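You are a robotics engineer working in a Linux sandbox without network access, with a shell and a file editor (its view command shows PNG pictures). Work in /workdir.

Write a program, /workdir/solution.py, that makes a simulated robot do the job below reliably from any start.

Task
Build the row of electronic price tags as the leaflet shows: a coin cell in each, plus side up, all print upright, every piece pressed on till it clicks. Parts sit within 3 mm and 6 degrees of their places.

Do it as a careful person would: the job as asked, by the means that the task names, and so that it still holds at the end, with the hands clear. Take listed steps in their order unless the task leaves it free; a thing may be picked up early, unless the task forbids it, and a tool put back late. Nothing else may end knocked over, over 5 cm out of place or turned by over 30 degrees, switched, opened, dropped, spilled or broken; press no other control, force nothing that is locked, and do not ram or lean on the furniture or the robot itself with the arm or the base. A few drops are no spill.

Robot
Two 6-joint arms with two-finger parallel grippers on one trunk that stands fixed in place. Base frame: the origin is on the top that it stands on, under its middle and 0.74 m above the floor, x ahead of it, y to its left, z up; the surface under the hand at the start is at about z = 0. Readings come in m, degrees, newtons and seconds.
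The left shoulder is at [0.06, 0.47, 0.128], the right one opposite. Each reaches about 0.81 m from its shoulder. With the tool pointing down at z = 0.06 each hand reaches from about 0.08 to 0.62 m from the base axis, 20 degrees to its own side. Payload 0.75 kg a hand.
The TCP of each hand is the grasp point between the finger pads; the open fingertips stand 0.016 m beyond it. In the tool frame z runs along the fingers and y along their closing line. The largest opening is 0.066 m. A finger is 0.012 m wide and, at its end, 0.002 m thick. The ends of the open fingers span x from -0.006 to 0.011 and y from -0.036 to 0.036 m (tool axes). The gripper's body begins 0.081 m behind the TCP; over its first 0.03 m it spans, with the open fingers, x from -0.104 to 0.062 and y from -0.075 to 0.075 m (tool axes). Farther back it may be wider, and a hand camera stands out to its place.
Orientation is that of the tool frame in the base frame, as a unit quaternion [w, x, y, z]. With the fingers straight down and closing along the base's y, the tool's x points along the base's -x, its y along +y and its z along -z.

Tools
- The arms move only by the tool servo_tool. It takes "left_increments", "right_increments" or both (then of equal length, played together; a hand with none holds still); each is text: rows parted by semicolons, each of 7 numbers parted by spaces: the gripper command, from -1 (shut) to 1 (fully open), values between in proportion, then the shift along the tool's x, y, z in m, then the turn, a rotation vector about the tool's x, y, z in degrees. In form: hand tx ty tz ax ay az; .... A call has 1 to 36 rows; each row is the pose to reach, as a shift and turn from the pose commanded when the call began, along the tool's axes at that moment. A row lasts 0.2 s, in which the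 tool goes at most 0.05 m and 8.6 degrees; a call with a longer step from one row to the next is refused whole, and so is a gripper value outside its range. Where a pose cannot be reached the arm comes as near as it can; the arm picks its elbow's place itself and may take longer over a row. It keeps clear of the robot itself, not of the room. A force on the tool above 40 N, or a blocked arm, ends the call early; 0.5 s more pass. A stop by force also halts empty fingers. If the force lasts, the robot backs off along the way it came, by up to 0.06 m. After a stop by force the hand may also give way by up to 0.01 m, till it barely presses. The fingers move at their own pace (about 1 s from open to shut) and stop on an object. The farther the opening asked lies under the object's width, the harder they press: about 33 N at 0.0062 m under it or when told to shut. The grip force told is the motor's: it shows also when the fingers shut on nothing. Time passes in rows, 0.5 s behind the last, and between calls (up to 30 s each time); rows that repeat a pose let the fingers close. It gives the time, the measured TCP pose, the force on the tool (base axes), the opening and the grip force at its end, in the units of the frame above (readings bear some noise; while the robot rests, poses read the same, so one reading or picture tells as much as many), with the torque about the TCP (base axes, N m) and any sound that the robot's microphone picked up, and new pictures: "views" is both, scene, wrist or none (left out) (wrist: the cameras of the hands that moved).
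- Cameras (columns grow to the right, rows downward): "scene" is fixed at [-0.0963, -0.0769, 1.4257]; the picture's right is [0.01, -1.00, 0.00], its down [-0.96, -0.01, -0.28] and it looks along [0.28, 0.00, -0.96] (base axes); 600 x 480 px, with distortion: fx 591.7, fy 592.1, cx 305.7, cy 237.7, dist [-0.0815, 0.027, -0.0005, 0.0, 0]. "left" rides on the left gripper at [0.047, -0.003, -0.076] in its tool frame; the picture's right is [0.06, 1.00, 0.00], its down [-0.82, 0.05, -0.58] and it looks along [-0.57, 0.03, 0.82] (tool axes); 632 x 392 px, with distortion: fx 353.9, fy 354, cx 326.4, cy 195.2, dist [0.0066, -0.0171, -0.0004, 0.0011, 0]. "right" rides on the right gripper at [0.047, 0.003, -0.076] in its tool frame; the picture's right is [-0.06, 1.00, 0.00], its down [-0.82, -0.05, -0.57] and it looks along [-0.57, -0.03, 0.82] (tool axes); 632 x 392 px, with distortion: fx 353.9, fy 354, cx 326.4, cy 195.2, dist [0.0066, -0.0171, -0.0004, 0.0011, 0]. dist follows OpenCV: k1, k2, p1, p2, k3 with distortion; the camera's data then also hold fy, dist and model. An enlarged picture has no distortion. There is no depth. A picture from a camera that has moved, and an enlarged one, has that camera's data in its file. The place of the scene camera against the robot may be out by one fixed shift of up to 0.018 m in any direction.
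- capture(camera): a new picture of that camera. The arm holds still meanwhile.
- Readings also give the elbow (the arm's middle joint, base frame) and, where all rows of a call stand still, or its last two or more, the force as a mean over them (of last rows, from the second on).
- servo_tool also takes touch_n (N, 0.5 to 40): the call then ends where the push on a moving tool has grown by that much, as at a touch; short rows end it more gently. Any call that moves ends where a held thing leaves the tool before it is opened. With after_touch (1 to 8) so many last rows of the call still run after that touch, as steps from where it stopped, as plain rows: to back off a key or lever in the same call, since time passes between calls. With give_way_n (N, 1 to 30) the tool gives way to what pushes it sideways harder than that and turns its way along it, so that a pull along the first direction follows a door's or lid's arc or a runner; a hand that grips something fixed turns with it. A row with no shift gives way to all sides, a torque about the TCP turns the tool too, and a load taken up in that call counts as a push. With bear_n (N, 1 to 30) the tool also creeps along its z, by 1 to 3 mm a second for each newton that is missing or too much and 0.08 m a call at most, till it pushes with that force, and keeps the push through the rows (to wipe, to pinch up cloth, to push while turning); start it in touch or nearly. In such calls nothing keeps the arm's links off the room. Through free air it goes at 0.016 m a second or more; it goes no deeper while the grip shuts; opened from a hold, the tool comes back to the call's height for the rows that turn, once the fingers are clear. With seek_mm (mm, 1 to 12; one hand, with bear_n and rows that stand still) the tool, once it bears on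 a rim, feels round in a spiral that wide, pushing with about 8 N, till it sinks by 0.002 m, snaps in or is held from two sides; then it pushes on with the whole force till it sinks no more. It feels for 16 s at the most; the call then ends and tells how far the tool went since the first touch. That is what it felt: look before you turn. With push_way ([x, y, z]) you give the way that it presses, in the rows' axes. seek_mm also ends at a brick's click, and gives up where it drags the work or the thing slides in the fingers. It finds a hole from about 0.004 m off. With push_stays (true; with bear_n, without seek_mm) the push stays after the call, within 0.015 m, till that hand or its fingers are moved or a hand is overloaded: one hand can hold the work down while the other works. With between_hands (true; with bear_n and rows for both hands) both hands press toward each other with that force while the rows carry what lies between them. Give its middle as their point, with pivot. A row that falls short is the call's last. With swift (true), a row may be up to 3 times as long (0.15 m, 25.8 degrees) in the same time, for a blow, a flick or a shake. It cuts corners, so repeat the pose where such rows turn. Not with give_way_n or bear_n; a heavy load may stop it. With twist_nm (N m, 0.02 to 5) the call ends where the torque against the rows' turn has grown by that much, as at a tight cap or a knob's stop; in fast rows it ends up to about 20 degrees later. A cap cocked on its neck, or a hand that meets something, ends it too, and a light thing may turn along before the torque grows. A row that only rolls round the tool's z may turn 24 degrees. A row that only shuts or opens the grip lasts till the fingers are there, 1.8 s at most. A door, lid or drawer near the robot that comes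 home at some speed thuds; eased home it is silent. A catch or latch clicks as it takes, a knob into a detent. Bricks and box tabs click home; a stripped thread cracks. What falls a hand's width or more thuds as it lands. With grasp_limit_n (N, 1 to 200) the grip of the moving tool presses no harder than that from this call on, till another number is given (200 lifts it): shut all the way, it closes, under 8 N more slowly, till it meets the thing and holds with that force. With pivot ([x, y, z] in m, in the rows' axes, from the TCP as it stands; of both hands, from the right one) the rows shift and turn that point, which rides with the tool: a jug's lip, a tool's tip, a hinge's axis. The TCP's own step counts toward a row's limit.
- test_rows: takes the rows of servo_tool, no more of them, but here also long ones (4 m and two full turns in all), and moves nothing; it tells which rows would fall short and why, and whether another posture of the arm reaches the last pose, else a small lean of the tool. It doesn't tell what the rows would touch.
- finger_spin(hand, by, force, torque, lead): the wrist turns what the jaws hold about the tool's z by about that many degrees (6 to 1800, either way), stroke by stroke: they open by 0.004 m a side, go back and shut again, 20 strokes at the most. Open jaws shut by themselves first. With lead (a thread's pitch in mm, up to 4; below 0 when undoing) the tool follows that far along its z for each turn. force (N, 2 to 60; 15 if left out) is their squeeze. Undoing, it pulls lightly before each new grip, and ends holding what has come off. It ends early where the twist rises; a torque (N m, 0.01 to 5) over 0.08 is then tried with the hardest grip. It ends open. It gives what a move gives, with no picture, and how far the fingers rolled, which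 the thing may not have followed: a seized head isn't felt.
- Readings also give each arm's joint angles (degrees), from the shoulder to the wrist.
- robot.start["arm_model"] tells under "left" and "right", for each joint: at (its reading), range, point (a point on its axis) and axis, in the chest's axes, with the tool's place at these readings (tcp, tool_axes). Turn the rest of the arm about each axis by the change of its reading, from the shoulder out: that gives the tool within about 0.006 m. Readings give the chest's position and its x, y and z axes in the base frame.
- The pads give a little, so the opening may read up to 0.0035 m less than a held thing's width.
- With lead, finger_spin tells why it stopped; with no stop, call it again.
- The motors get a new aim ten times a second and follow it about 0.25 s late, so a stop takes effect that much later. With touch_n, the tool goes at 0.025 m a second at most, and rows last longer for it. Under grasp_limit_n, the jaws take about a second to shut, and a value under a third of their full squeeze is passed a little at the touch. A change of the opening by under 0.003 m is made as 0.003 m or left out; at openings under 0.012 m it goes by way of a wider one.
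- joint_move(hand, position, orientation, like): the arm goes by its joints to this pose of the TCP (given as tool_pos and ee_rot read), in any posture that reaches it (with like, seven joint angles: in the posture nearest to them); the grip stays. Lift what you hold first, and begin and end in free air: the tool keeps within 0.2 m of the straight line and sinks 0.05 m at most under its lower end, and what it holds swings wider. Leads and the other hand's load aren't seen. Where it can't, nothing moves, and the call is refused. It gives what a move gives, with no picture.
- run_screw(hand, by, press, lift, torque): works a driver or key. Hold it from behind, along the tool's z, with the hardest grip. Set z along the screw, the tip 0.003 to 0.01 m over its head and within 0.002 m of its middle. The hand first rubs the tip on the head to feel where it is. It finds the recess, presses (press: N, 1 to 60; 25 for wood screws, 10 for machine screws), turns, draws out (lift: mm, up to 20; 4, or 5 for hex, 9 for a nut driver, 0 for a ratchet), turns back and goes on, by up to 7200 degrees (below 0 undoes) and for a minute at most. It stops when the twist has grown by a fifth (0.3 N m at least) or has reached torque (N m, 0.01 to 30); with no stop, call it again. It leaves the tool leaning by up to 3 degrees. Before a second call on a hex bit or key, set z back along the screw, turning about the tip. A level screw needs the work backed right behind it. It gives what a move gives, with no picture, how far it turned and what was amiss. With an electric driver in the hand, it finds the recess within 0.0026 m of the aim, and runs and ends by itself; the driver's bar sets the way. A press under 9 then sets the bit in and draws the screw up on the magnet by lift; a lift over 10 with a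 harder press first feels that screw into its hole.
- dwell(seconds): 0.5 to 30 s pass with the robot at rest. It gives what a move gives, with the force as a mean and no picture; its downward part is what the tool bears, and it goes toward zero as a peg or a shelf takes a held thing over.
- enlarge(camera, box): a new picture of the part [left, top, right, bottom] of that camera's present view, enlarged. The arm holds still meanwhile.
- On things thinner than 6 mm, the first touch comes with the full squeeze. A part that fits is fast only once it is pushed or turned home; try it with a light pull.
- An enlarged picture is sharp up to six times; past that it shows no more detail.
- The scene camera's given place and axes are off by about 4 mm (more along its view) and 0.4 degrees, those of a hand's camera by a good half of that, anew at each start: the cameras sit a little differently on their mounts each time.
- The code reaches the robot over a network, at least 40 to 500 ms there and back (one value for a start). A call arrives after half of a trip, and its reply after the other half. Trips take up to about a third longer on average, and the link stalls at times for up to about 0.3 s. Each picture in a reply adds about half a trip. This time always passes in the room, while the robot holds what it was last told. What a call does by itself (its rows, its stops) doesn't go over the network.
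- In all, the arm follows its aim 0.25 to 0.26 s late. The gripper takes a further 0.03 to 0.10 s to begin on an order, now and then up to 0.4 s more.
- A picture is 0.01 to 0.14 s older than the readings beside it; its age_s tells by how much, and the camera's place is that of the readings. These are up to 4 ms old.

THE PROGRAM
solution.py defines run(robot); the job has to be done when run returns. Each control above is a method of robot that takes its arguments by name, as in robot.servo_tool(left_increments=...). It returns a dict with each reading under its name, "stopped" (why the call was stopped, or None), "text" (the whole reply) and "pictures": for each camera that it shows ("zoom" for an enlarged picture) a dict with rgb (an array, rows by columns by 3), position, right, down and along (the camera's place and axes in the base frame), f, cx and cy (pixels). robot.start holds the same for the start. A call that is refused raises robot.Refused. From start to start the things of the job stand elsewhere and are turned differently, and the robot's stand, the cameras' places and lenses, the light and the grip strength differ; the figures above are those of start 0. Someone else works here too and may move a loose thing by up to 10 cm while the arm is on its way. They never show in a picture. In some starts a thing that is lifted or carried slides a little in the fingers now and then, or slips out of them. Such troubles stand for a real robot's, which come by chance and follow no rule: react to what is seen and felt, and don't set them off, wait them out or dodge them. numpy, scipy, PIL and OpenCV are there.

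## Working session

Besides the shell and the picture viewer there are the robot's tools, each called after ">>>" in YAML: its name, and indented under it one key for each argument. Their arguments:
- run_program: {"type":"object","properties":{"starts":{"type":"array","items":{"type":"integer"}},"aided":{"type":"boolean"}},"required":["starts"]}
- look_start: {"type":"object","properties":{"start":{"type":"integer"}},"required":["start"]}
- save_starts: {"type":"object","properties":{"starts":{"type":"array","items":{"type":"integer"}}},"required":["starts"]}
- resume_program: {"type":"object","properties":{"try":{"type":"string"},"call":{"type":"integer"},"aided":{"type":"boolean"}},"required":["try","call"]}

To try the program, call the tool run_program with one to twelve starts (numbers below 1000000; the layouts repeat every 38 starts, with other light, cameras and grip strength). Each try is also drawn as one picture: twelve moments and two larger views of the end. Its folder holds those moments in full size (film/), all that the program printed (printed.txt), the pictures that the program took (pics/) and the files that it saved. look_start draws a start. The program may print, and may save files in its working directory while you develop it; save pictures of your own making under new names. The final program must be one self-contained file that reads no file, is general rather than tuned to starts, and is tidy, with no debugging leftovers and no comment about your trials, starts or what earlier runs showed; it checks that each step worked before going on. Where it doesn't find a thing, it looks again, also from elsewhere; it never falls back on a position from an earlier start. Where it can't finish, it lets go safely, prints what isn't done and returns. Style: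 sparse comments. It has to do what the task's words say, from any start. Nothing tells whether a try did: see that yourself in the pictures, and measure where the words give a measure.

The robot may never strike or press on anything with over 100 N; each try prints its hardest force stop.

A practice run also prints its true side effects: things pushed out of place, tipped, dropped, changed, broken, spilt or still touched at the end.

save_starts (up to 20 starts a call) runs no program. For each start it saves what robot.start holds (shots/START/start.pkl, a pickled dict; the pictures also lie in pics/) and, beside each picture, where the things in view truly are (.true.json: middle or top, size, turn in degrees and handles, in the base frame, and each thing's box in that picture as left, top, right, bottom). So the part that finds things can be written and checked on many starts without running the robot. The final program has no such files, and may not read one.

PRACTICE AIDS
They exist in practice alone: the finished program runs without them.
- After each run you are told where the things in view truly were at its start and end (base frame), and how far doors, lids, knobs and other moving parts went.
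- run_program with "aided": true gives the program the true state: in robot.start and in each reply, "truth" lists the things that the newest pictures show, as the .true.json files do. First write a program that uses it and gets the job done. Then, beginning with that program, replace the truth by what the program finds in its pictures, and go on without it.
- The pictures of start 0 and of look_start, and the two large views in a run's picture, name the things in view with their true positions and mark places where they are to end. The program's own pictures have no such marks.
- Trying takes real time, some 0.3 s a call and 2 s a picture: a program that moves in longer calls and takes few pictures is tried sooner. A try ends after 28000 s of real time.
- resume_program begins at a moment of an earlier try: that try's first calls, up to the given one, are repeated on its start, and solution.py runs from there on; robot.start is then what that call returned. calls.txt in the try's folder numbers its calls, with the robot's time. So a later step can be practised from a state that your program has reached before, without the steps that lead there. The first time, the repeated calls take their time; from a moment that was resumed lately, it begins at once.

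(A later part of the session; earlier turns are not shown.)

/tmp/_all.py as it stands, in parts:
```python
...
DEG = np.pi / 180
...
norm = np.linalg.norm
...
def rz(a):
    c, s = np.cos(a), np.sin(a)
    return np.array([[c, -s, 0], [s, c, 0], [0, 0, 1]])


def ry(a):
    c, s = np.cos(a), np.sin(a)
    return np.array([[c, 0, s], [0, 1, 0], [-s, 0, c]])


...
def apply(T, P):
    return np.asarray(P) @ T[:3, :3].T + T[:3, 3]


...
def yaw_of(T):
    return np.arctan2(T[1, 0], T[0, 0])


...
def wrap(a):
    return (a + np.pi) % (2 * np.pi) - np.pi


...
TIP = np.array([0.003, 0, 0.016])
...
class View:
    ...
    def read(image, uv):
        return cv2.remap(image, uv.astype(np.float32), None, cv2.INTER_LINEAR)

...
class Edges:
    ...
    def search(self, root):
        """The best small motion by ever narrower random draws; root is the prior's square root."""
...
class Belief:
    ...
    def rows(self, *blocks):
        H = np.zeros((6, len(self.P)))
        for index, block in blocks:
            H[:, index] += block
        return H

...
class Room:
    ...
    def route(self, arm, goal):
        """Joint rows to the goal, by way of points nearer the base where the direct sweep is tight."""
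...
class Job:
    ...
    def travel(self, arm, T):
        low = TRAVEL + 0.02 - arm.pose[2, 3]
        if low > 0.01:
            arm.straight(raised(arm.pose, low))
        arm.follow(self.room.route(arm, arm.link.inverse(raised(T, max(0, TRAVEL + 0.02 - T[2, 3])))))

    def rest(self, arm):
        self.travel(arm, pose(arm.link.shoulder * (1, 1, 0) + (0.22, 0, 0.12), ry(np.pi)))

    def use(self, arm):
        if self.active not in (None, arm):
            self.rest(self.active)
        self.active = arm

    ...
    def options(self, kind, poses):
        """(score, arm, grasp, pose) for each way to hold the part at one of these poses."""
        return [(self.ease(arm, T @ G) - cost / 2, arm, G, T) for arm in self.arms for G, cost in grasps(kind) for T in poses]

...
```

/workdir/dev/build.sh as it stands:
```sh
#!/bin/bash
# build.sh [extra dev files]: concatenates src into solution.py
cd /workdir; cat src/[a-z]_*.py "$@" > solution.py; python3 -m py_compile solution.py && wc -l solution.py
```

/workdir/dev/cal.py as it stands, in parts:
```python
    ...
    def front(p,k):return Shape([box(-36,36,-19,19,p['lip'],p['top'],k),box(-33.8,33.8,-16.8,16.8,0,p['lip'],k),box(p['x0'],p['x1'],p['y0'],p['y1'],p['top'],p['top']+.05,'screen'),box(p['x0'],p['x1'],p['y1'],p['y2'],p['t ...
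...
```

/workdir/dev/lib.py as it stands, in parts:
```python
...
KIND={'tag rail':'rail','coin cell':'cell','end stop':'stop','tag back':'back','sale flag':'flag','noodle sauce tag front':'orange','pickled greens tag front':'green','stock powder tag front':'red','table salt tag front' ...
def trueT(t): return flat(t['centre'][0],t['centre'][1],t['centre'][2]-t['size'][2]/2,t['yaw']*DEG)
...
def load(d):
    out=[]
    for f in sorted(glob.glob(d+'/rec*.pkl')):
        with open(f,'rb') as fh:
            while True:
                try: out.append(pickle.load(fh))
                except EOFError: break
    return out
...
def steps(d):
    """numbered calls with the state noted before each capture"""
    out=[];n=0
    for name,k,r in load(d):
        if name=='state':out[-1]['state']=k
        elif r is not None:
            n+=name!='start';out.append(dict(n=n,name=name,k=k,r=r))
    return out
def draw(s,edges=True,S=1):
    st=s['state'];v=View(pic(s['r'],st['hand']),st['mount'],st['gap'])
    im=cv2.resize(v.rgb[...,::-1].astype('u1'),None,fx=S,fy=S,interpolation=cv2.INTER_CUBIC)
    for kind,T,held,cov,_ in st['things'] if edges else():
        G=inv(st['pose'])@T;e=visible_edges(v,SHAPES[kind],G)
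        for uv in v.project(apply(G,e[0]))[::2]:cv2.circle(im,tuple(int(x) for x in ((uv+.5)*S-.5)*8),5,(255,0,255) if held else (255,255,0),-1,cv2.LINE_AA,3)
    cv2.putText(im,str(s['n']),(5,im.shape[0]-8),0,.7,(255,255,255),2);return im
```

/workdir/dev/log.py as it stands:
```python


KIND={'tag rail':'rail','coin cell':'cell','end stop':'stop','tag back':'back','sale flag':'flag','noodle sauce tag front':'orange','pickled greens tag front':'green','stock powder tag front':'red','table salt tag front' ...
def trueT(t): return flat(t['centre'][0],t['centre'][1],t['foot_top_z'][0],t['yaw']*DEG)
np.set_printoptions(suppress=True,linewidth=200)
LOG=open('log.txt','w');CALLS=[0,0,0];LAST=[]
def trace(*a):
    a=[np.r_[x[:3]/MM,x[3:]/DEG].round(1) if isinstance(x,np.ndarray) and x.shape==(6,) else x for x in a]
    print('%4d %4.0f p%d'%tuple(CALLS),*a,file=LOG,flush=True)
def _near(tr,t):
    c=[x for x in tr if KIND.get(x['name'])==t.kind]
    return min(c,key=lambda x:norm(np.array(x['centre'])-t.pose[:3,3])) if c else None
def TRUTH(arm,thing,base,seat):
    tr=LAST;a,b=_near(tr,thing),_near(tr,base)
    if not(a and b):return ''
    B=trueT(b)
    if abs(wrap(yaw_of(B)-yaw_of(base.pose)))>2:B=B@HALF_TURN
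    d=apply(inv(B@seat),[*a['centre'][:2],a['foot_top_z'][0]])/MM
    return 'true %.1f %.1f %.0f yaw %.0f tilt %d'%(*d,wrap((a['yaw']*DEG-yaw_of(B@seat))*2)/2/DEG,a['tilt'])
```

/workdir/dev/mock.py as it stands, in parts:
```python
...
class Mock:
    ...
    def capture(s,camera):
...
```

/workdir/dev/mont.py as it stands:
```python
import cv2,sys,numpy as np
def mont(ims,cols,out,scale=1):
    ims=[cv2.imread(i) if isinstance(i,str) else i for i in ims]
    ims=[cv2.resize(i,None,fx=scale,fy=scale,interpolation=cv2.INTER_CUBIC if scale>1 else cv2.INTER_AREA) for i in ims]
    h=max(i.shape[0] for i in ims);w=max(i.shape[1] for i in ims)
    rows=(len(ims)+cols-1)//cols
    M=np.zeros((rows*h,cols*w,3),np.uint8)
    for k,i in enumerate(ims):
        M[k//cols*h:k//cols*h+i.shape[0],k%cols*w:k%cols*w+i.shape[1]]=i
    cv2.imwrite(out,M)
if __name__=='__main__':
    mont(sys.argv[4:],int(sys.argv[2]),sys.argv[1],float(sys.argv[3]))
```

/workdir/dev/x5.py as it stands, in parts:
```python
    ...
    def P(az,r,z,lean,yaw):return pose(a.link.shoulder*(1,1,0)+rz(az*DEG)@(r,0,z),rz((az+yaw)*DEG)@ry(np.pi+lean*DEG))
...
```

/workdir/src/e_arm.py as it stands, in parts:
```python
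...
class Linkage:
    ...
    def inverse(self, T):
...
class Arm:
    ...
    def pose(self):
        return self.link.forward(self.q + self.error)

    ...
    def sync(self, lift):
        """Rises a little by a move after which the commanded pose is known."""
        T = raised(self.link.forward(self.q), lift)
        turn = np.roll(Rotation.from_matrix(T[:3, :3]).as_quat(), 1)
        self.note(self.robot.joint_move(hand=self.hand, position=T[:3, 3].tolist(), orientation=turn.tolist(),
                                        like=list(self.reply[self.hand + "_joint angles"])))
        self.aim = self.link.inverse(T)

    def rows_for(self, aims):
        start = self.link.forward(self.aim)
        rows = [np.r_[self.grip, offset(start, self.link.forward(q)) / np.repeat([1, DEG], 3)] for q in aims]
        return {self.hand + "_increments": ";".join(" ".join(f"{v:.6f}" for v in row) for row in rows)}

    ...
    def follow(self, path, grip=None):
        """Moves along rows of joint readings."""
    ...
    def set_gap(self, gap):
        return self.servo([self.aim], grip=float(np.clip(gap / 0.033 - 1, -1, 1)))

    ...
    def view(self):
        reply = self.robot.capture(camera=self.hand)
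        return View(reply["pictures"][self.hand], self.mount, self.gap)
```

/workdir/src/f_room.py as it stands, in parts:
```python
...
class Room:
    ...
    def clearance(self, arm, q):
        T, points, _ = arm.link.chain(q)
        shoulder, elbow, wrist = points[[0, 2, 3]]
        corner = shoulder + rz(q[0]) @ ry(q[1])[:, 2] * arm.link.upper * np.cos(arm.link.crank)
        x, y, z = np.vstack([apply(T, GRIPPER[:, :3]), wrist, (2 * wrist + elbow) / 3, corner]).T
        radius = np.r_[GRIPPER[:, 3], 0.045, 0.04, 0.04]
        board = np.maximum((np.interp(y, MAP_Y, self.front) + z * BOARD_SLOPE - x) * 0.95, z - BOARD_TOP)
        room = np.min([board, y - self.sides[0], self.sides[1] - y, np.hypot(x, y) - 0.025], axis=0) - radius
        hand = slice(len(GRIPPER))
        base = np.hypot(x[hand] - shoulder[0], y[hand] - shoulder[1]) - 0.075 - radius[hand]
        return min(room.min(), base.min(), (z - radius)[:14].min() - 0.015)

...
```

>>> run_program:
  starts: [0]
  aided: true

```text
start 0: the program ran to its end; ended at 15 s after 112 calls; force stops 0; side effects: none; picture: runs/016_start0/film.png
truly, at the start (base frame, m): tag rail middle [0.383, -0.052, 0.007], turned -92.0 degrees; coin cell middle [0.261, 0.078, 0.016], turned -85.0 degrees; coin cell middle [0.266, 0.028, 0.016], turned -85.0 degrees; coin cell middle [0.27, -0.022, 0.016], turned -85.0 degrees; coin cell middle [0.274, -0.071, 0.016], turned -85.0 degrees; end stop middle [0.173, 0.005, 0.008], turned -115.0 degrees; tag back middle [0.428, 0.277, 0.006], turned -83.0 degrees; noodle sauce tag front middle [0.255, -0.454, 0.005], turned 165.0 degrees; tag back middle [0.118, 0.196, 0.006], turned 153.0 degrees; pickled greens tag front middle [0.234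, -0.349, 0.005], turned 151.0 degrees; sale flag middle [0.255, -0.266, 0.008], turned 105.0 degrees; tag back middle [0.274, 0.255, 0.006], turned -49.0 degrees; stock powder tag front middle [0.446, -0.45, 0.005], turned 175.0 degrees; tag back middle [0.128, 0.31, 0.006], turned -36.0 degrees; table salt tag front middle [0.141, -0.194, 0.005], turned 8.0 degrees; end stop middle [0.287, -0.137, 0.008], turned 32.0 degrees
truly, at the end (base frame, m): tag rail middle [0.383, -0.052, 0.007], turned -92.0 degrees; coin cell middle [0.261, 0.078, 0.016], turned -85.0 degrees; coin cell middle [0.266, 0.028, 0.016], turned -85.0 degrees; coin cell middle [0.27, -0.022, 0.016], turned -85.0 degrees; coin cell middle [0.274, -0.071, 0.016], turned -85.0 degrees; end stop middle [0.173, 0.005, 0.008], turned -115.0 degrees; tag back middle [0.428, 0.277, 0.006], turned -83.0 degrees; noodle sauce tag front middle [0.255, -0.454, 0.005], turned 165.0 degrees; tag back middle [0.118, 0.196, 0.006], turned 153.0 degrees; pickled greens tag front middle [0.234, -0.349, 0.005], turned 151.0 degrees; sale flag middle [0.255, -0.266, 0.008], turned 105.0 degrees; tag back middle [0.274, 0.255, 0.006], turned -49.0 degrees; stock powder tag front middle [0.446, -0.45, 0.005], turned 175.0 degrees; tag back middle [0.128, 0.31, 0.006], turned -36.0 degrees; table salt tag front middle [0.141, -0.194, 0.005], turned 8.0 degrees; end stop middle [0.287, -0.137, 0.008], turned 32.0 degrees
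```

```bash
cd /workdir && cut -c1-250 runs/016_start0/log.txt | head -8; python3 - <<'EOF'
import pickle,re
o=pickle.load(open('runs/016_start0/rows.pkl','rb'))
print(o[-20,.02,0,0][:1200]);print();print(o[-20,.02,150,0][:1200])
EOF
```

```text
   1    1 p0 sync [ 0.6  0.4 10.  -1.   0.9  0.1]
   3    6 p0 sync [-0.2 -0.5  6.5  0.8  0.7 -0. ]
   5    9 p0 !! test_rows None left hand would fall short: row 19, 20, 21, 22 (row 19: the arm would meet the robot's body; short by 0.006 m and 0.0 degrees; no clear posture reaches the last pose from here)
   6    9 p0 !! test_rows None left hand would fall short: row 17, 18, 19, 20, 21, 22 (row 17: the arm would meet the robot's body; short by 0.004 m and 0.0 degrees; no clear posture reaches the last pose from here)
   7    9 p0 !! test_rows None left hand would fall short: row 10, 11, 12, 13, 14, 15, 16, 17, 18, 19, 20, 21, 22 (row 10: the arm would meet the robot's body; short by 0.012 m and 0.0 degrees; no clear posture reaches the last pose from here)
   8    9 p0 !! test_rows None left hand would fall short: row 17, 18, 19, 20, 21, 22 (row 17: the arm would meet the robot's body; short by 0.013 m and 0.0 degrees; no clear posture reaches the last pose from here)
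   9    9 p0 !! test_rows None left hand would fall short: row 15, 16, 17, 18, 19, 20, 21, 22 (row 15: the arm would meet the robot's body; short by 0.009 m and 0.0 degrees; no clear posture reaches the last pose from here)
  10    9 p0 !! test_rows None left hand would fall short: row 13, 14, 15, 16, 17, 18, 19, 20, 21, 22 (row 13: the arm would meet the robot's body; short by 0.01 m and 0.0 degrees; no clear posture reaches the last pose from here)
left hand would fall short: row 19, 20, 21, 22 (row 19: the arm would meet the robot's body; short by 0.008 m and 0.0 degrees; no clear posture reaches the last pose from here)

left hand would fall short: row 16, 17, 18, 19, 20, 21, 22 (row 16: the arm would meet the robot's body; short by 0.004 m and 0.0 degrees; no clear posture reaches the last pose from here)
```

```bash
cd /workdir && python3 - <<'EOF'
import pickle,re,numpy as np
o=pickle.load(open('runs/016_start0/rows.pkl','rb'))
print({re.sub(r'[\d.]+','#',v.split('(')[-1])[:150] for v in o.values()})
for az in(-20,-90):
  for z in(.02,.08):
    print(az,z)
    for lean in(-20,0,20):
        r=[]
        for yaw in(-150,-120,-90,-45,0,45,90,120,150):
            m=re.search(r'\(row (\d+): (.*?); short by ([\d.]+)',o[az,z,yaw,lean])
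            r.append('%3d'%(280-10*(int(m[1])-4)+1000*float(m[3]))+('b' if 'body' in m[2] else '?') if m else ' -- ')
        print('  ',lean,r)
EOF
```

```text
{"row #: the arm would meet the robot's body; short by # m and # degrees; no clear posture reaches the last pose from here)", '# is at the shoulder); short by # m and # degrees; no clear posture reaches the last pose from here)', 'REF row # goes too far'}
-20 0.02
   -20 ['136b', '163b', '175b', '195b', '202b', '187b', '184b', '171b', '144b']
   0 ['154b', '179b', '176b', '177b', '138b', '170b', '177b', '182b', '164b']
   20 ['232b', '200b', '184b', '161b', '122b', '149b', '176b', '200b', '229b']
-20 0.08
   -20 ['129b', '151b', '157b', '159b', '127b', '151b', '162b', '155b', '140b']
   0 ['130b', '152b', '158b', '155b', '125b', '147b', '159b', '158b', '142b']
   20 ['135b', '156b', '160b', '152b', '128b', '147b', '158b', '160b', '145b']
-90 0.02
   -20 ['315?', '299?', ' -- ', '193b', '198b', '180b', '185b', '166b', '142b']
   0 ['293?', '303?', '172b', '173b', '136b', '160b', '172b', '176b', '161b']
   20 ['297?', '310?', '274?', '157b', '119b', '146b', '172b', '195b', '224b']
-90 0.08
   -20 ['314?', '300?', ' -- ', '158b', '126b', '146b', '158b', '152b', '138b']
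   0 ['293?', '303?', '156b', '153b', '122b', '140b', '156b', '155b', '142b']
   20 ['296?', '306?', '155b', '149b', '125b', '139b', '154b', '160b', '148b']
```

```bash
cd /workdir/dev && cat > t9.py <<'EOF'
from lib import *
import re
o=pickle.load(open('../runs/016_start0/rows.pkl','rb'))
D=[]
for (az,z,yaw,lean),v in o.items():
    m=re.search(r'\(row (\d+): (.*?); short by ([\d.]+)',v)
    if m and 'body' in m[2] and az==-20:D.append((z,yaw,lean,.28-.01*(int(m[1])-4)+float(m[3])))
G=np.array([(x, y, z, r) for z in (-0.09, -0.12) for x, y, r in (
    (-0.094, 0.02, 0.01), (-0.094, -0.02, 0.01), (-0.06, 0, 0.025), (0.052, 0.02, 0.012), (0.052, -0.02, 0.012),
    (0, 0.06, 0.02), (0, -0.06, 0.02))] + [(0.005, y, -0.02, 0.01) for y in (-0.045, 0.045)] + [(0, 0, -0.16, 0.045)])
def rmin(z,yaw,lean,R1,H,R2):
    for r in np.arange(.3,.05,-.002):
        T=pose((r,0,z),rz(yaw*DEG)@ry(np.pi+lean*DEG));P=apply(T,G[:,:3]);d=np.hypot(P[:,0],P[:,1])
        c=np.minimum(np.maximum(d-R1,P[:,2]-H),d-R2)-G[:,3]
        if c.min()<0:return r
    return .05
res=[]
for R1 in np.arange(.08,.14,.01):
  for H in(.06,.08,.1,.12,.14):
    for R2 in(.06,.075,.09):
        e=np.array([rmin(*d[:3],R1,H,R2)-d[3] for d in D]);res.append((e.std(),e.mean(),e.min(),e.max(),R1,H,R2))
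for r in sorted(res)[:6]:print(np.array(r)*1000)
R1,H,R2=sorted(res)[0][4:]
print(np.array([rmin(*d[:3],R1,H,R2)-d[3] for d in D]).reshape(2,9,3).transpose(0,2,1)*1000)
EOF
python3 t9.py
```

```text
[ 10.18  30.17  10.    64.   140.   100.    60.  ]
[ 10.61  20.46  -0.    54.   130.   100.    60.  ]
[ 11.16  31.5   10.    64.   140.   100.    75.  ]
[ 11.54  11.09 -10.    44.   120.   100.    60.  ]
[ 12.62  22.09  -0.    57.   130.   100.    75.  ]
[ 12.78   2.2  -20.    37.   110.   100.    60.  ]
[[[18. 23. 41. 27. 28. 35. 32. 15. 10.]
  [60. 29. 44. 23. 64. 30. 43. 26. 50.]
  [32. 26. 32. 15. 18. 27. 40. 26. 35.]]

 [[25. 27. 37. 29. 31. 37. 32. 23. 14.]
  [32. 32. 36. 27. 23. 35. 35. 26. 20.]
  [37. 32. 34. 24. 12. 29. 36. 28. 27.]]]
```

```bash
cd /workdir && python3 - <<'EOF'
p='src/f_room.py';s=open(p).read()
s=s.replace('''        base = np.hypot(x[hand] - shoulder[0], y[hand] - shoulder[1]) - 0.075 - radius[hand]
''','''        out = np.hypot(x[hand] - shoulder[0], y[hand] - shoulder[1])
        base = np.minimum(np.maximum(out - 0.115, z[hand] - 0.1), out - 0.06) - radius[hand]
''')
open(p,'w').write(s)
EOF
cd dev && cat > t10.py <<'EOF'
from lib import *
import json
for n in range(38):
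    st=pickle.load(open(f'/workdir/shots/{n}/start.pkl','rb'));tr={}
    for f in glob.glob(f'/workdir/shots/{n}/pics/*.true.json'):
        for t in json.load(open(f))['things']:tr[t['name'],tuple(t['centre'])]=t
    class R:start=st
    j=Job(R);j.room.front[:]=.6;out=[]
    for t in tr.values():
        k=KIND.get(t['name'])
        if k in(None,'rail','stand'):continue
        T=trueT(t);d=min(norm(T[:2,3]-a.link.shoulder[:2]) for a in j.arms)
        if d>.25:continue
        sc,arm,G,_=max(j.options(k,[T]),key=first)
        if sc<-.6:
            W=T@G;az=np.arctan2(*(W[:2,3]-arm.link.shoulder[:2])[::-1]);out.append((k,round(d,3),round(sc,2),'r',round(norm(W[:2,3]-arm.link.shoulder[:2]),3),'yaw',round(wrap(np.arctan2(-W[0,1],W[1,1])-az)/DEG),'lean',round(np.arcsin(-G[0,2]*np.sign(-G[0,0]))/DEG*-1),arm.link.inverse(W)/DEG//1))
    c=[t for t in tr.values() if t['name']=='coin cell'];r=[t for t in tr.values() if t['name']=='tag rail']
    print(n,len([t for t in tr.values() if t['name'] in KIND]),c[0]['yaw'],r[0]['yaw'],out)
EOF
python3 t10.py
```

```text
0 16 -85.0 -92.0 [('back', np.float64(0.174), np.float64(-0.85), 'r', np.float64(0.176), 'yaw', 31, 'lean', -20, array([-59.,  -5., 142.,  -9.,  60., -17.]))]
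1 16 -85.0 -92.0 []
2 16 -94.0 -91.0 [('black', np.float64(0.181), np.float64(-2.62), 'r', np.float64(0.178), 'yaw', -7, 'lean', 0, array([-27., -18., 152.,  -1.,  45.,   7.]))]
3 16 -89.0 -92.0 [('back', np.float64(0.172), np.float64(-1.65), 'r', np.float64(0.176), 'yaw', -116, 'lean', 20, array([ -7.,  -9., 146., -18.,  57., 144.])), ('stop', np.float64(0.183), np.float64(-1.55), 'r', np.float64(0.186), 'yaw', -70, 'lean', -20, array([ -5.,  -8., 146.,  19.,  55.,  40.]))]
4 16 -92.0 89.0 []
5 16 -85.0 -89.0 [('stop', np.float64(0.131), np.float64(-4.58), 'r', np.float64(0.131), 'yaw', 90, 'lean', 0, array([ -2., -30., 160.,   0.,  49., -91.])), ('red', np.float64(0.165), np.float64(-1.41), 'r', np.float64(0.167), 'yaw', 29, 'lean', -20, array([ 10.,  -6., 144.,  -9.,  60., -16.]))]
6 16 -91.0 -88.0 []
7 15 -90.0 86.0 [('black', np.float64(0.174), np.float64(-2.87), 'r', np.float64(0.175), 'yaw', 97, 'lean', 10, array([  52.,  -17.,  151.,   12.,   48., -117.]))]
8 16 -90.0 -86.0 []
9 16 -82.0 -88.0 []
10 15 -114.0 -91.0 [('back', np.float64(0.134), np.float64(-4.09), 'r', np.float64(0.134), 'yaw', -105, 'lean', 0, array([ -9., -29., 159.,  -1.,  48., 104.])), ('flag', np.float64(0.161), np.float64(-2.4), 'r', np.float64(0.16), 'yaw', -108, 'lean', 0, array([ -9., -23., 155.,  -1.,  47., 107.])), ('stop', np.float64(0.151), np.float64(-2.48), 'r', np.float64(0.156), 'yaw', 55, 'lean', -20, array([ 98., -11., 148., -15.,  58., -30.]))]
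11 16 -93.0 -107.0 [('black', np.float64(0.159), np.float64(-2.56), 'r', np.float64(0.163), 'yaw', 115, 'lean', 20, array([  18.,  -11.,  149.,   17.,   56., -145.])), ('stop', np.float64(0.177), np.float64(-0.88), 'r', np.float64(0.182), 'yaw', 57, 'lean', -20, array([ 10.,  -7., 144., -16.,  58., -32.]))]
12 16 -95.0 -91.0 [('flag', np.float64(0.155), np.float64(-1.58), 'r', np.float64(0.163), 'yaw', -27, 'lean', -20, array([-13.,  -7., 144.,   7.,  61.,  14.])), ('black', np.float64(0.174), np.float64(-2.04), 'r', np.float64(0.177), 'yaw', 110, 'lean', 20, array([  86.,   -9.,  147.,   19.,   55., -141.]))]
13 16 -104.0 -87.0 [('back', np.float64(0.166), np.float64(-1.93), 'r', np.float64(0.17), 'yaw', -118, 'lean', 20, array([-53., -10., 147., -17.,  57., 145.])), ('back', np.float64(0.155), np.float64(-2.08), 'r', np.float64(0.16), 'yaw', -130, 'lean', 20, array([ -7., -10., 147., -14.,  59., 153.]))]
14 16 -92.0 -92.0 []
15 16 -89.0 -84.0 [('red', np.float64(0.153), np.float64(-2.51), 'r', np.float64(0.158), 'yaw', 152, 'lean', 10, array([ -32.,  -15.,  150.,    4.,   53., -161.]))]
16 16 -95.0 -88.0 []
17 16 -58.0 -90.0 [('orange', np.float64(0.19), np.float64(-1.53), 'r', np.float64(0.192), 'yaw', -104, 'lean', 20, array([ 96.,  -8., 145., -22.,  54., 135.])), ('stop', np.float64(0.153), np.float64(-1.32), 'r', np.float64(0.161), 'yaw', 3, 'lean', -20, array([ 27.,  -6., 143.,  -1.,  62.,  -2.]))]
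18 16 -93.0 -90.0 []
19 16 -84.0 79.0 []Traceback (most recent call last):
  File "/workdir/dev/t10.py", line 18, in <module>
    print(n,len([t for t in tr.values() if t['name'] in KIND]),c[0]['yaw'],r[0]['yaw'],out)
                                                               ~^^^
IndexError: list index out of range
```

```bash
cd /workdir/dev && cat > t10.py <<'EOF'
from lib import *
import json
for n in range(38):
    st=pickle.load(open(f'/workdir/shots/{n}/start.pkl','rb'));tr={}
    for f in glob.glob(f'/workdir/shots/{n}/pics/*.true.json'):
        for t in json.load(open(f))['things']:tr[t['name'],tuple(t['centre'])]=t
    out=[]
    for t in tr.values():
        k=KIND.get(t['name'])
        if k in(None,'rail','stand'):continue
        T=trueT(t);sh=np.array([.06,.47*np.sign(T[1,3])]);d=T[:2,3]-sh
        az=np.arctan2(d[1],d[0]);rel=abs(wrap(2*(yaw_of(T)-az))/2)/DEG
        if norm(d)<.15 or norm(d)<.185 and rel>30:out.append('%s r%d az%d rel%d'%(k,norm(d)*1000,az/DEG*np.sign(T[1,3]),rel))
    c=[t['yaw'] for t in tr.values() if t['name']=='coin cell'];r=[t['yaw'] for t in tr.values() if t['name']=='tag rail']
    print(n,len([t for t in tr.values() if t['name'] in KIND]),c[:1],r,out)
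EOF
python3 t10.py
```

```text
0 16 [-85.0] [-92.0] ['back r173 az-66 rel30']
1 16 [-85.0] [-92.0] []
2 16 [-94.0] [-91.0] []
3 16 [-89.0] [-92.0] ['back r172 az-25 rel66', 'stop r183 az-14 rel72']
4 16 [-92.0] [89.0] []
5 16 [-85.0] [-89.0] ['stop r131 az-2 rel88']
6 16 [-91.0] [-88.0] []
7 15 [-90.0] [86.0] ['black r174 az-65 rel84']
8 16 [-90.0] [-86.0] []
9 16 [-82.0] [-88.0] []
10 15 [-114.0] [-91.0] ['back r133 az-9 rel76', 'flag r161 az7 rel71', 'stop r151 az-79 rel57']
11 16 [-93.0] [-107.0] ['black r159 az-38 rel67', 'stop r177 az6 rel58']
12 16 [-95.0] [-91.0] ['black r173 az-107 rel72']
13 16 [-104.0] [-87.0] ['back r166 az-72 rel65', 'back r154 az-23 rel52']
14 16 [-92.0] [-92.0] []
15 16 [-89.0] [-84.0] []
16 16 [-95.0] [-88.0] []
17 16 [-58.0] [-90.0] []
18 16 [-93.0] [-90.0] []
19 16 [-84.0] [79.0] []
20 13 [] [88.0] []
21 16 [-85.0] [-90.0] ['red r168 az-6 rel41', 'black r172 az-58 rel36']
22 16 [-97.0] [88.0] []
23 16 [-93.0] [-90.0] ['green r170 az-61 rel34']
24 15 [-92.0] [-82.0] []
25 15 [-98.0] [-96.0] []
26 15 [-93.0] [-92.0] ['back r175 az-22 rel60', 'stop r182 az-76 rel32']
27 16 [-90.0] [-102.0] []
28 16 [-91.0] [-90.0] []
29 16 [-122.0] [-90.0] []
30 16 [-85.0] [-90.0] []
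31 16 [-90.0] [92.0] ['stop r145 az-42 rel87']
32 16 [-91.0] [-91.0] ['green r173 az-71 rel63']
33 16 [-80.0] [-91.0] []
34 16 [-91.0] [-91.0] []
35 15 [-90.0] [-90.0] []
36 16 [-90.0] [-90.0] []
37 15 [-116.0] [-90.0] []
```

```bash
cd /workdir && cat > dev/x5.py <<'EOF'
def run(robot):
    j=Job(robot)
    for a in j.arms:
        a.sync(.02);j.rest(a)
    a=j.arms[0];n=0
    def P(az,r,z,lean,yaw):return pose(a.link.shoulder*(1,1,0)+rz(az*DEG)@(r,0,z),rz((az+yaw)*DEG)@ry(np.pi+lean*DEG))@pose(-TIP)
    out={}
    for az,z,g in((-20,.004,1),(-20,.004,-1),(-20,.054,1),(-65,.004,1),(-110,.004,1)):
        a.follow(j.room.route(a,a.link.inverse(P(az,.28,.15,0,0))),grip=g);a.set_gap((g+1)*.033)
        for yaw in(-165,-150,-135,-120,-105,-90,-60,-45,-30,-15,0,15,30,45,60,90,105,120,135,150,165):
            if (az,z,g)!=(-20,.004,1) and yaw%45:continue
            for lean in(-45,-35,-25,-12,0,12,25,35,45):
                qs=[a.link.inverse(P(az,r,z,lean,yaw)) for r in np.arange(.26,.079,-.01)]
                pre=list(np.linspace(a.aim,qs[0],5)[1:-1])
                try:t=robot._r.test_rows(**a.rows_for(pre+qs))['text']
                except robot.Refused as e:t='REF '+str(e)
                out[az,z,g,yaw,lean]=t
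    _pk.dump(out,open('rows.pkl','wb'))
EOF
dev/build.sh dev/log.py dev/x5.py dev/rec.py
```

```text
1208 solution.py
```

>>> run_program:
  starts: [0]

```text
start 0: the program ran to its end; ended at 47 s after 455 calls; force stops 0; side effects: none; picture: runs/017_start0/film.png
truly, at the start (base frame, m): tag rail middle [0.383, -0.052, 0.007], turned -92.0 degrees; coin cell middle [0.261, 0.078, 0.016], turned -85.0 degrees; coin cell middle [0.266, 0.028, 0.016], turned -85.0 degrees; coin cell middle [0.27, -0.022, 0.016], turned -85.0 degrees; coin cell middle [0.274, -0.071, 0.016], turned -85.0 degrees; end stop middle [0.173, 0.005, 0.008], turned -115.0 degrees; tag back middle [0.428, 0.277, 0.006], turned -83.0 degrees; noodle sauce tag front middle [0.255, -0.454, 0.005], turned 165.0 degrees; tag back middle [0.118, 0.196, 0.006], turned 153.0 degrees; pickled greens tag front middle [0.234, -0.349, 0.005], turned 151.0 degrees; sale flag middle [0.255, -0.266, 0.008], turned 105.0 degrees; tag back middle [0.274, 0.255, 0.006], turned -49.0 degrees; stock powder tag front middle [0.446, -0.45, 0.005], turned 175.0 degrees; tag back middle [0.128, 0.31, 0.006], turned -36.0 degrees; table salt tag front middle [0.141, -0.194, 0.005], turned 8.0 degrees; end stop middle [0.287, -0.137, 0.008], turned 32.0 degrees
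truly, at the end (base frame, m): tag rail middle [0.383, -0.052, 0.007], turned -92.0 degrees; coin cell middle [0.261, 0.078, 0.016], turned -85.0 degrees; coin cell middle [0.266, 0.028, 0.016], turned -85.0 degrees; coin cell middle [0.27, -0.022, 0.016], turned -85.0 degrees; coin cell middle [0.274, -0.071, 0.016], turned -85.0 degrees; end stop middle [0.173, 0.005, 0.008], turned -115.0 degrees; tag back middle [0.428, 0.277, 0.006], turned -83.0 degrees; noodle sauce tag front middle [0.255, -0.454, 0.005], turned 165.0 degrees; tag back middle [0.118, 0.196, 0.006], turned 153.0 degrees; pickled greens tag front middle [0.234, -0.349, 0.005], turned 151.0 degrees; sale flag middle [0.255, -0.266, 0.008], turned 105.0 degrees; tag back middle [0.274, 0.255, 0.006], turned -49.0 degrees; stock powder tag front middle [0.446, -0.45, 0.005], turned 175.0 degrees; tag back middle [0.128, 0.31, 0.006], turned -36.0 degrees; table salt tag front middle [0.141, -0.194, 0.005], turned 8.0 degrees; end stop middle [0.287, -0.137, 0.008], turned 32.0 degrees
```

```bash
cd /workdir && python3 - <<'EOF'
import pickle,re,numpy as np
o=pickle.load(open('runs/017_start0/rows.pkl','rb'))
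print({re.sub(r'[\d.]+','#',v.split('(',1)[-1])[:90] for v in o.values()})
for key in sorted({k[:3] for k in o}):
    Y=sorted({k[3] for k in o if k[:3]==key});print(key);print('     ',' '.join('%4d'%y for y in Y))
    for lean in(-45,-35,-25,-12,0,12,25,35,45):
        r=[]
        for yaw in Y:
            m=re.search(r'\(row (\d+): (.*?); short by ([\d.]+)',o[key+(yaw,lean)])
            r.append('%3d'%(260-10*(int(m[1])-4)+1000*float(m[3]))+(' ' if 'body' in m[2] else '?') if m else ' -- ')
        if key==(-20,.004,1) or lean in(-35,-12,0,25):print('  %3d'%lean,' '.join(r))
EOF
```

```text
{'row #: joint # at its end (# is at the shoulder); short by # m and # degrees; no clear pos', "row #: the arm would meet the robot's body; short by # m and # degrees; no clear posture r", "row #: the arm can't take that pose from this posture; short by # m and # degrees; no clea"}
(-110, 0.004, 1)
      -135  -90  -45    0   45   90  135
  -35 135  179  221  221  220  182  139 
  -12 159  180  182  194  181  184  163 
    0 174  177  170  129  169  177  176 
   25 234  183  142  107  138  182  212 
(-65, 0.004, 1)
      -135  -90  -45    0   45   90  135
  -35 142  182  208  215  211  175  131 
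  -12 164  172  172  181  180  174  151 
    0 175  172  159  135  171  171  161 
   25 205  174  139  109  147  183  198 
(-20, 0.004, -1)
      -135  -90  -45    0   45   90  135
  -35 119  175  219  223  218  181  125 
  -12 142  145  158  188  161  143  144 
    0 155  143  152  142  151  143  154 
   25 207  181  131  115  124  175  211 
(-20, 0.004, 1)
      -165 -150 -135 -120 -105  -90  -60  -45  -30  -15    0   15   30   45   60   90  105  120  135  150  165
  -45 111? 116  127  140  154  175  210  230  231  222  230  230  225  232  220  179  164  150  138  124  120 
  -35 108  120  134  145  159  175  207  219  214  217  223  219  209  218  215  181  168  156  143  130  119 
  -25 114  128  141  154  168  175  204  205  194  206  212  210  194  200  206  184  173  165  151  136  124 
  -12 128  143  155  170  176  176  186  186  177  184  188  188  178  180  186  176  177  175  166  151  138 
    0 162  156  171  181  182  176  180  175  163  148  135  139  152  167  178  176  178  183  179  168  160 
   12 201  175  185  189  184  178  172  162  147  132  121  125  140  151  166  176  178  187  188  181  197 
   25 269  248  207  211  200  181  162  148  132  120  111  112  125  139  150  175  190  206  211  246  264 
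   35 284  251  229  220  200  182  152  140  126  115  105  106  118  130  144  176  192  207  226  254  274 
   45 291  252  238  221  200  176  147  134  120  108   99  101  112  125  137  174  192  214  232  254  279 
(-20, 0.054, 1)
      -135  -90  -45    0   45   90  135
  -35 136  161  181  171  178  167  144 
  -12 144  163  162  130  155  165  154 
    0 151  164  156  124  148  164  159 
   25 175  166  145  118  139  162  179 
```

```bash
cd /workdir/dev && cat > t9.py <<'EOF'
from lib import *
import re
from scipy.optimize import least_squares
o=pickle.load(open('../runs/017_start0/rows.pkl','rb'))
D=[]
for (az,z,g,yaw,lean),v in o.items():
    m=re.search(r'\(row (\d+): (.*?); short by ([\d.]+)',v)
    if m and 'body' in m[2] and az==-20 and abs(lean)<40:D.append((z,g,yaw,lean,.26-.01*(int(m[1])-4)+float(m[3])))
D=np.array(D);Ts=np.array([pose((d[4],0,d[0]),rz(d[2]*DEG)@ry(np.pi+d[3]*DEG))@pose(-TIP) for d in D])
def clear(p):
    R1,H,R2=p[:3];B=p[3:].reshape(-1,4);out=[]
    for T,d in zip(Ts,D):
        G=B.copy();G[:2,1]+=(d[1]+1)*.0165;G=np.r_[G,G*(1,-1,1,1)]
        P=apply(T,G[:,:3]);r=np.hypot(P[:,0],P[:,1]);a,b=r-R1,P[:,2]-H
        c=np.minimum(np.hypot(np.maximum(a,0),np.maximum(b,0))+np.minimum(np.maximum(a,b),0),r-R2)-G[:,3];out.append(c.min())
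    return np.array(out)
p0=np.r_[.115,.05,.06,np.ravel([(.003,.015,-.025,.012),(0,.03,-.06,.012),(-.094,.02,-.09,.01),(-.094,.02,-.12,.01),(.052,.02,-.085,.012),(.052,.02,-.12,.012),(0,.06,-.09,.02),(0,0,-.16,.045),(.003,0,.006,.01)])]
r=least_squares(lambda p:np.r_[clear(p),(p-p0)*.35],p0,diff_step=1e-3,max_nfev=40)
print(r.x[:3]*1000,r.x[3:].reshape(-1,4)*1000);c=clear(r.x)*1000;print(c.std(),c.min(),c.max());c=clear(p0)*1000;print(c.mean(),c.std(),c.min(),c.max())
EOF
python3 t9.py
```

```text
[127.2   87.66  59.48] [[   0.97    8.94  -29.99    9.51]
 [  16.83   26.85  -69.82    0.  ]
 [ -80.65   31.34 -115.03    0.89]
 [ -94.77   29.91 -154.52    1.69]
 [  45.38    2.69  -82.68    4.05]
 [  44.06   33.29 -118.01    2.84]
 [  -3.72   45.98  -86.91   17.91]
 [ -12.4    -0.   -151.32   29.86]
 [   1.42    0.43   -7.57   -1.45]]
3.541347953603225 -8.523555496051321 9.250666633020927
10.8347095039807 11.403820838609683 -32.49199666491719 33.75573686811398
```

```bash
cd /workdir && cat > dev/x6.py <<'EOF'
SURVEY = ((15, .34, .36, 30, -150), (45, .5, .36, 40, -150), (75, .42, .3, 15, -150), (60, .34, .3, 15, -150),
          (35, .36, .3, 0, 0), (45, .34, .3, 15, 150), (15, .42, .36, 30, 150))
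def run(robot):
    j=Job(robot)
    for a in j.arms:
        a.sync(.03);j.rest(a)
    for a in j.arms:
        j.use(a)
        for az,r,z,lean,yaw in SURVEY:
            R=rz(-a.side*az*DEG);T=pose(a.link.shoulder*(1,1,0)+R@(r,0,z),R@ry(np.pi-lean*DEG)@rz(-a.side*yaw*DEG))
            j.travel(a,T);a.view()
    robot.capture(camera='scene')
EOF
dev/build.sh dev/log.py dev/x6.py dev/rec.py
```

```text
1202 solution.py
```

>>> run_program:
  starts: [7,10,20,24]
  aided: true

```text
start 7: the program ran to its end; ended at 79 s after 34 calls; force stops 0; side effects: none; picture: runs/018_start7/film.png
truly, at the start (base frame, m): tag rail middle [0.41, 0.043, 0.006], turned 86.0 degrees; coin cell middle [0.22, 0.075, 0.016], turned -90.0 degrees; coin cell middle [0.22, 0.025, 0.016], turned -90.0 degrees; coin cell middle [0.22, -0.025, 0.016], turned -90.0 degrees; coin cell middle [0.22, -0.075, 0.016], turned -90.0 degrees; end stop middle [0.274, -0.063, 0.008], turned -172.0 degrees; tag back middle [0.305, 0.326, 0.006], turned 132.0 degrees; noodle sauce tag front middle [0.117, -0.066, 0.005], turned -128.0 degrees; tag back middle [0.212, 0.212, 0.006], turned 37.0 degrees; pickled greens tag front middle [0.396, -0.443, 0.005], turned 150.0 degrees; sale flag middle [0.437, -0.512, 0.008], turned 100.0 degrees; tag back middle [0.247, 0.135, 0.006], turned -2.0 degrees; stock powder tag front middle [0.311, -0.295, 0.005], turned -36.0 degrees; table salt tag front middle [0.132, -0.311, 0.005], turned 161.0 degrees; end stop middle [0.405, -0.315, 0.008], turned 171.0 degrees; rubber mat middle [0.356, -0.013, 0.002], turned -89.0 degrees
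truly, at the end (base frame, m): tag rail middle [0.41, 0.043, 0.006], turned 86.0 degrees; coin cell middle [0.22, 0.075, 0.016], turned -90.0 degrees; coin cell middle [0.22, 0.025, 0.016], turned -90.0 degrees; coin cell middle [0.22, -0.025, 0.016], turned -90.0 degrees; coin cell middle [0.22, -0.075, 0.016], turned -90.0 degrees; end stop middle [0.274, -0.063, 0.008], turned -172.0 degrees; tag back middle [0.305, 0.326, 0.006], turned 132.0 degrees; noodle sauce tag front middle [0.117, -0.066, 0.005], turned -128.0 degrees; tag back middle [0.212, 0.212, 0.006], turned 37.0 degrees; pickled greens tag front middle [0.396, -0.443, 0.005], turned 150.0 degrees; sale flag middle [0.437, -0.512, 0.008], turned 100.0 degrees; tag back middle [0.247, 0.135, 0.006], turned -2.0 degrees; stock powder tag front middle [0.311, -0.295, 0.005], turned -36.0 degrees; tag back middle [0.188, 0.382, 0.006], turned 87.0 degrees; table salt tag front middle [0.132, -0.311, 0.005], turned 161.0 degrees; end stop middle [0.405, -0.315, 0.008], turned 171.0 degrees

start 10: the program ran to its end; ended at 76 s after 34 calls; force stops 0; side effects: none; picture: runs/018_start10/film.png
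truly, at the start (base frame, m): tag rail middle [0.308, 0.071, 0.007], turned -91.0 degrees; coin cell middle [0.2, 0.05, 0.016], turned -114.0 degrees; coin cell middle [0.18, 0.005, 0.016], turned -114.0 degrees; coin cell middle [0.159, -0.041, 0.016], turned -114.0 degrees; coin cell middle [0.139, -0.087, 0.016], turned -114.0 degrees; end stop middle [0.373, 0.125, 0.01], turned -79.0 degrees; tag back middle [0.192, 0.448, 0.006], turned -113.0 degrees; noodle sauce tag front middle [0.174, -0.281, 0.005], turned -130.0 degrees; tag back middle [0.107, 0.167, 0.006], turned 88.0 degrees; pickled greens tag front middle [0.321, -0.406, 0.005], turned -141.0 degrees; sale flag middle [0.22, -0.49, 0.008], turned 64.0 degrees; stock powder tag front middle [0.298, -0.285, 0.005], turned 118.0 degrees; tag back middle [0.222, 0.254, 0.007], turned -32.0 degrees; table salt tag front middle [0.162, -0.162, 0.005], turned 4.0 degrees; end stop middle [0.087, -0.321, 0.008], turned -43.0 degrees; rubber mat middle [0.308, 0.071, 0.002], turned -91.0 degrees
truly, at the end (base frame, m): tag rail middle [0.308, 0.071, 0.007], turned -91.0 degrees; coin cell middle [0.2, 0.05, 0.016], turned -114.0 degrees; coin cell middle [0.18, 0.005, 0.016], turned -114.0 degrees; coin cell middle [0.159, -0.041, 0.016], turned -114.0 degrees; coin cell middle [0.139, -0.087, 0.016], turned -114.0 degrees; end stop middle [0.373, 0.125, 0.01], turned -79.0 degrees; tag back middle [0.192, 0.448, 0.006], turned -113.0 degrees; noodle sauce tag front middle [0.174, -0.281, 0.005], turned -130.0 degrees; tag back middle [0.107, 0.167, 0.006], turned 88.0 degrees; pickled greens tag front middle [0.321, -0.406, 0.005], turned -141.0 degrees; sale flag middle [0.22, -0.49, 0.008],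 turned 64.0 degrees; tag back middle [0.218, 0.361, 0.006], turned -177.0 degrees; stock powder tag front middle [0.298, -0.285, 0.005], turned 118.0 degrees; tag back middle [0.222, 0.254, 0.007], turned -32.0 degrees; table salt tag front middle [0.162, -0.162, 0.005], turned 4.0 degrees; end stop middle [0.087, -0.321, 0.008], turned -43.0 degrees

start 20: the program ran to its end; ended at 78 s after 34 calls; force stops 0; side effects: none; picture: runs/018_start20/film.png
truly, at the start (base frame, m): tag rail middle [0.477, 0.048, 0.004], turned 88.0 degrees; end stop middle [0.164, -0.01, 0.008], turned -166.0 degrees; tag back middle [0.306, 0.365, 0.006], turned -94.0 degrees; noodle sauce tag front middle [0.245, -0.191, 0.005], turned -164.0 degrees; tag back middle [0.291, 0.501, 0.006], turned 40.0 degrees; pickled greens tag front middle [0.254, -0.473, 0.005], turned 123.0 degrees; sale flag middle [0.083, -0.271, 0.008], turned -151.0 degrees; tag back middle [0.26, 0.175, 0.006], turned -59.0 degrees; stock powder tag front middle [0.435, -0.38, 0.005], turned 155.0 degrees; tag back middle [0.4, 0.391, 0.006], turned -97.0 degrees; table salt tag front middle [0.427, -0.295, 0.005], turned -30.0 degrees; end stop middle [0.315, 0.072, 0.01], turned -6.0 degrees; rubber mat middle [0.37, 0.024, 0.002], turned -92.0 degrees; cell stand middle [0.27, 0.0, 0.007], turned -90.0 degrees; price tag chart middle [0.645, -0.27, 0.133], turned -87.0 degrees; price tag leaflet middle [0.658, 0.244, 0.133], turned -90.0 degrees
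truly, at the end (base frame, m): tag rail middle [0.477, 0.048, 0.004], turned 88.0 degrees; end stop middle [0.164, -0.01, 0.008], turned -166.0 degrees; tag back middle [0.306, 0.365, 0.006], turned -94.0 degrees; noodle sauce tag front middle [0.245, -0.191, 0.005], turned -164.0 degrees; tag back middle [0.291, 0.501, 0.006], turned 40.0 degrees; pickled greens tag front middle [0.254, -0.473, 0.005], turned 123.0 degrees; sale flag middle [0.083, -0.271, 0.008], turned -151.0 degrees; tag back middle [0.26, 0.175, 0.006], turned -59.0 degrees; stock powder tag front middle [0.435, -0.38, 0.005], turned 155.0 degrees; tag back middle [0.4, 0.391, 0.006], turned -97.0 degrees; table salt tag front middle [0.427, -0.295, 0.005], turned -30.0 degrees; end stop middle [0.315, 0.072, 0.01], turned -6.0 degrees; price tag chart middle [0.645, -0.27, 0.133], turned -87.0 degrees; header card middle [0.355, 0.845, 0.046], turned 0.0 degrees; price tag leaflet middle [0.658, 0.244, 0.133], turned -90.0 degrees; sesame paste price ticket middle [0.282, 0.905, 0.028], turned -90.0 degrees

start 24: the program ran to its end; ended at 72 s after 34 calls; force stops 0; side effects: none; picture: runs/018_start24/film.png
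truly, at the start (base frame, m): tag rail middle [0.37, 0.056, 0.007], turned -82.0 degrees; coin cell middle [0.22, 0.066, 0.016], turned -92.0 degrees; coin cell middle [0.219, 0.016, 0.016], turned -92.0 degrees; coin cell middle [0.217, -0.033, 0.016], turned -92.0 degrees; coin cell middle [0.216, -0.083, 0.016], turned -92.0 degrees; tag back middle [0.173, 0.193, 0.006], turned 164.0 degrees; noodle sauce tag front middle [0.317, -0.124, 0.006], turned -141.0 degrees; tag back middle [0.111, 0.279, 0.006], turned -67.0 degrees; pickled greens tag front middle [0.17, -0.254, 0.005], turned -148.0 degrees; sale flag middle [0.231, -0.367, 0.008], turned -49.0 degrees; tag back middle [0.359, 0.302, 0.007], turned 36.0 degrees; stock powder tag front middle [0.27, -0.496, 0.005], turned 0.0 degrees; tag back middle [0.234, 0.324, 0.006], turned -175.0 degrees; table salt tag front middle [0.306, -0.307, 0.005], turned 87.0 degrees; end stop middle [0.101, 0.003, 0.008], turned 0.0 degrees; rubber mat middle [0.37, 0.056, 0.002], turned -82.0 degrees
truly, at the end (base frame, m): tag rail middle [0.37, 0.056, 0.007], turned -82.0 degrees; coin cell middle [0.22, 0.066, 0.016], turned -92.0 degrees; coin cell middle [0.219, 0.016, 0.016], turned -92.0 degrees; coin cell middle [0.217, -0.033, 0.016], turned -92.0 degrees; coin cell middle [0.216, -0.083, 0.016], turned -92.0 degrees; end stop middle [0.279, 0.266, 0.01], turned 86.0 degrees; tag back middle [0.173, 0.193, 0.006], turned 164.0 degrees; noodle sauce tag front middle [0.317, -0.124, 0.006], turned -141.0 degrees; tag back middle [0.111, 0.279, 0.006], turned -67.0 degrees; pickled greens tag front middle [0.17, -0.254, 0.005], turned -148.0 degrees; sale flag middle [0.231, -0.367, 0.008], turned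 -49.0 degrees; tag back middle [0.359, 0.302, 0.007], turned 36.0 degrees; stock powder tag front middle [0.27, -0.496, 0.005], turned 0.0 degrees; tag back middle [0.234, 0.324, 0.006], turned -175.0 degrees; table salt tag front middle [0.306, -0.307, 0.005], turned 87.0 degrees; end stop middle [0.101, 0.003, 0.008], turned 0.0 degrees
```

```bash
cd /workdir; grep -h '!!' runs/018*/log.txt | cut -c1-200 | head
```

```text
(no output)
```

```bash
cd /workdir/dev && python3 - <<'EOF'
from lib import *
S=[s for s in steps('/workdir/runs/018_start10') if 'state' in s]
mont([draw(s,False) for s in S],4,'m.png',.62)
EOF
```

```text
(no output)
```

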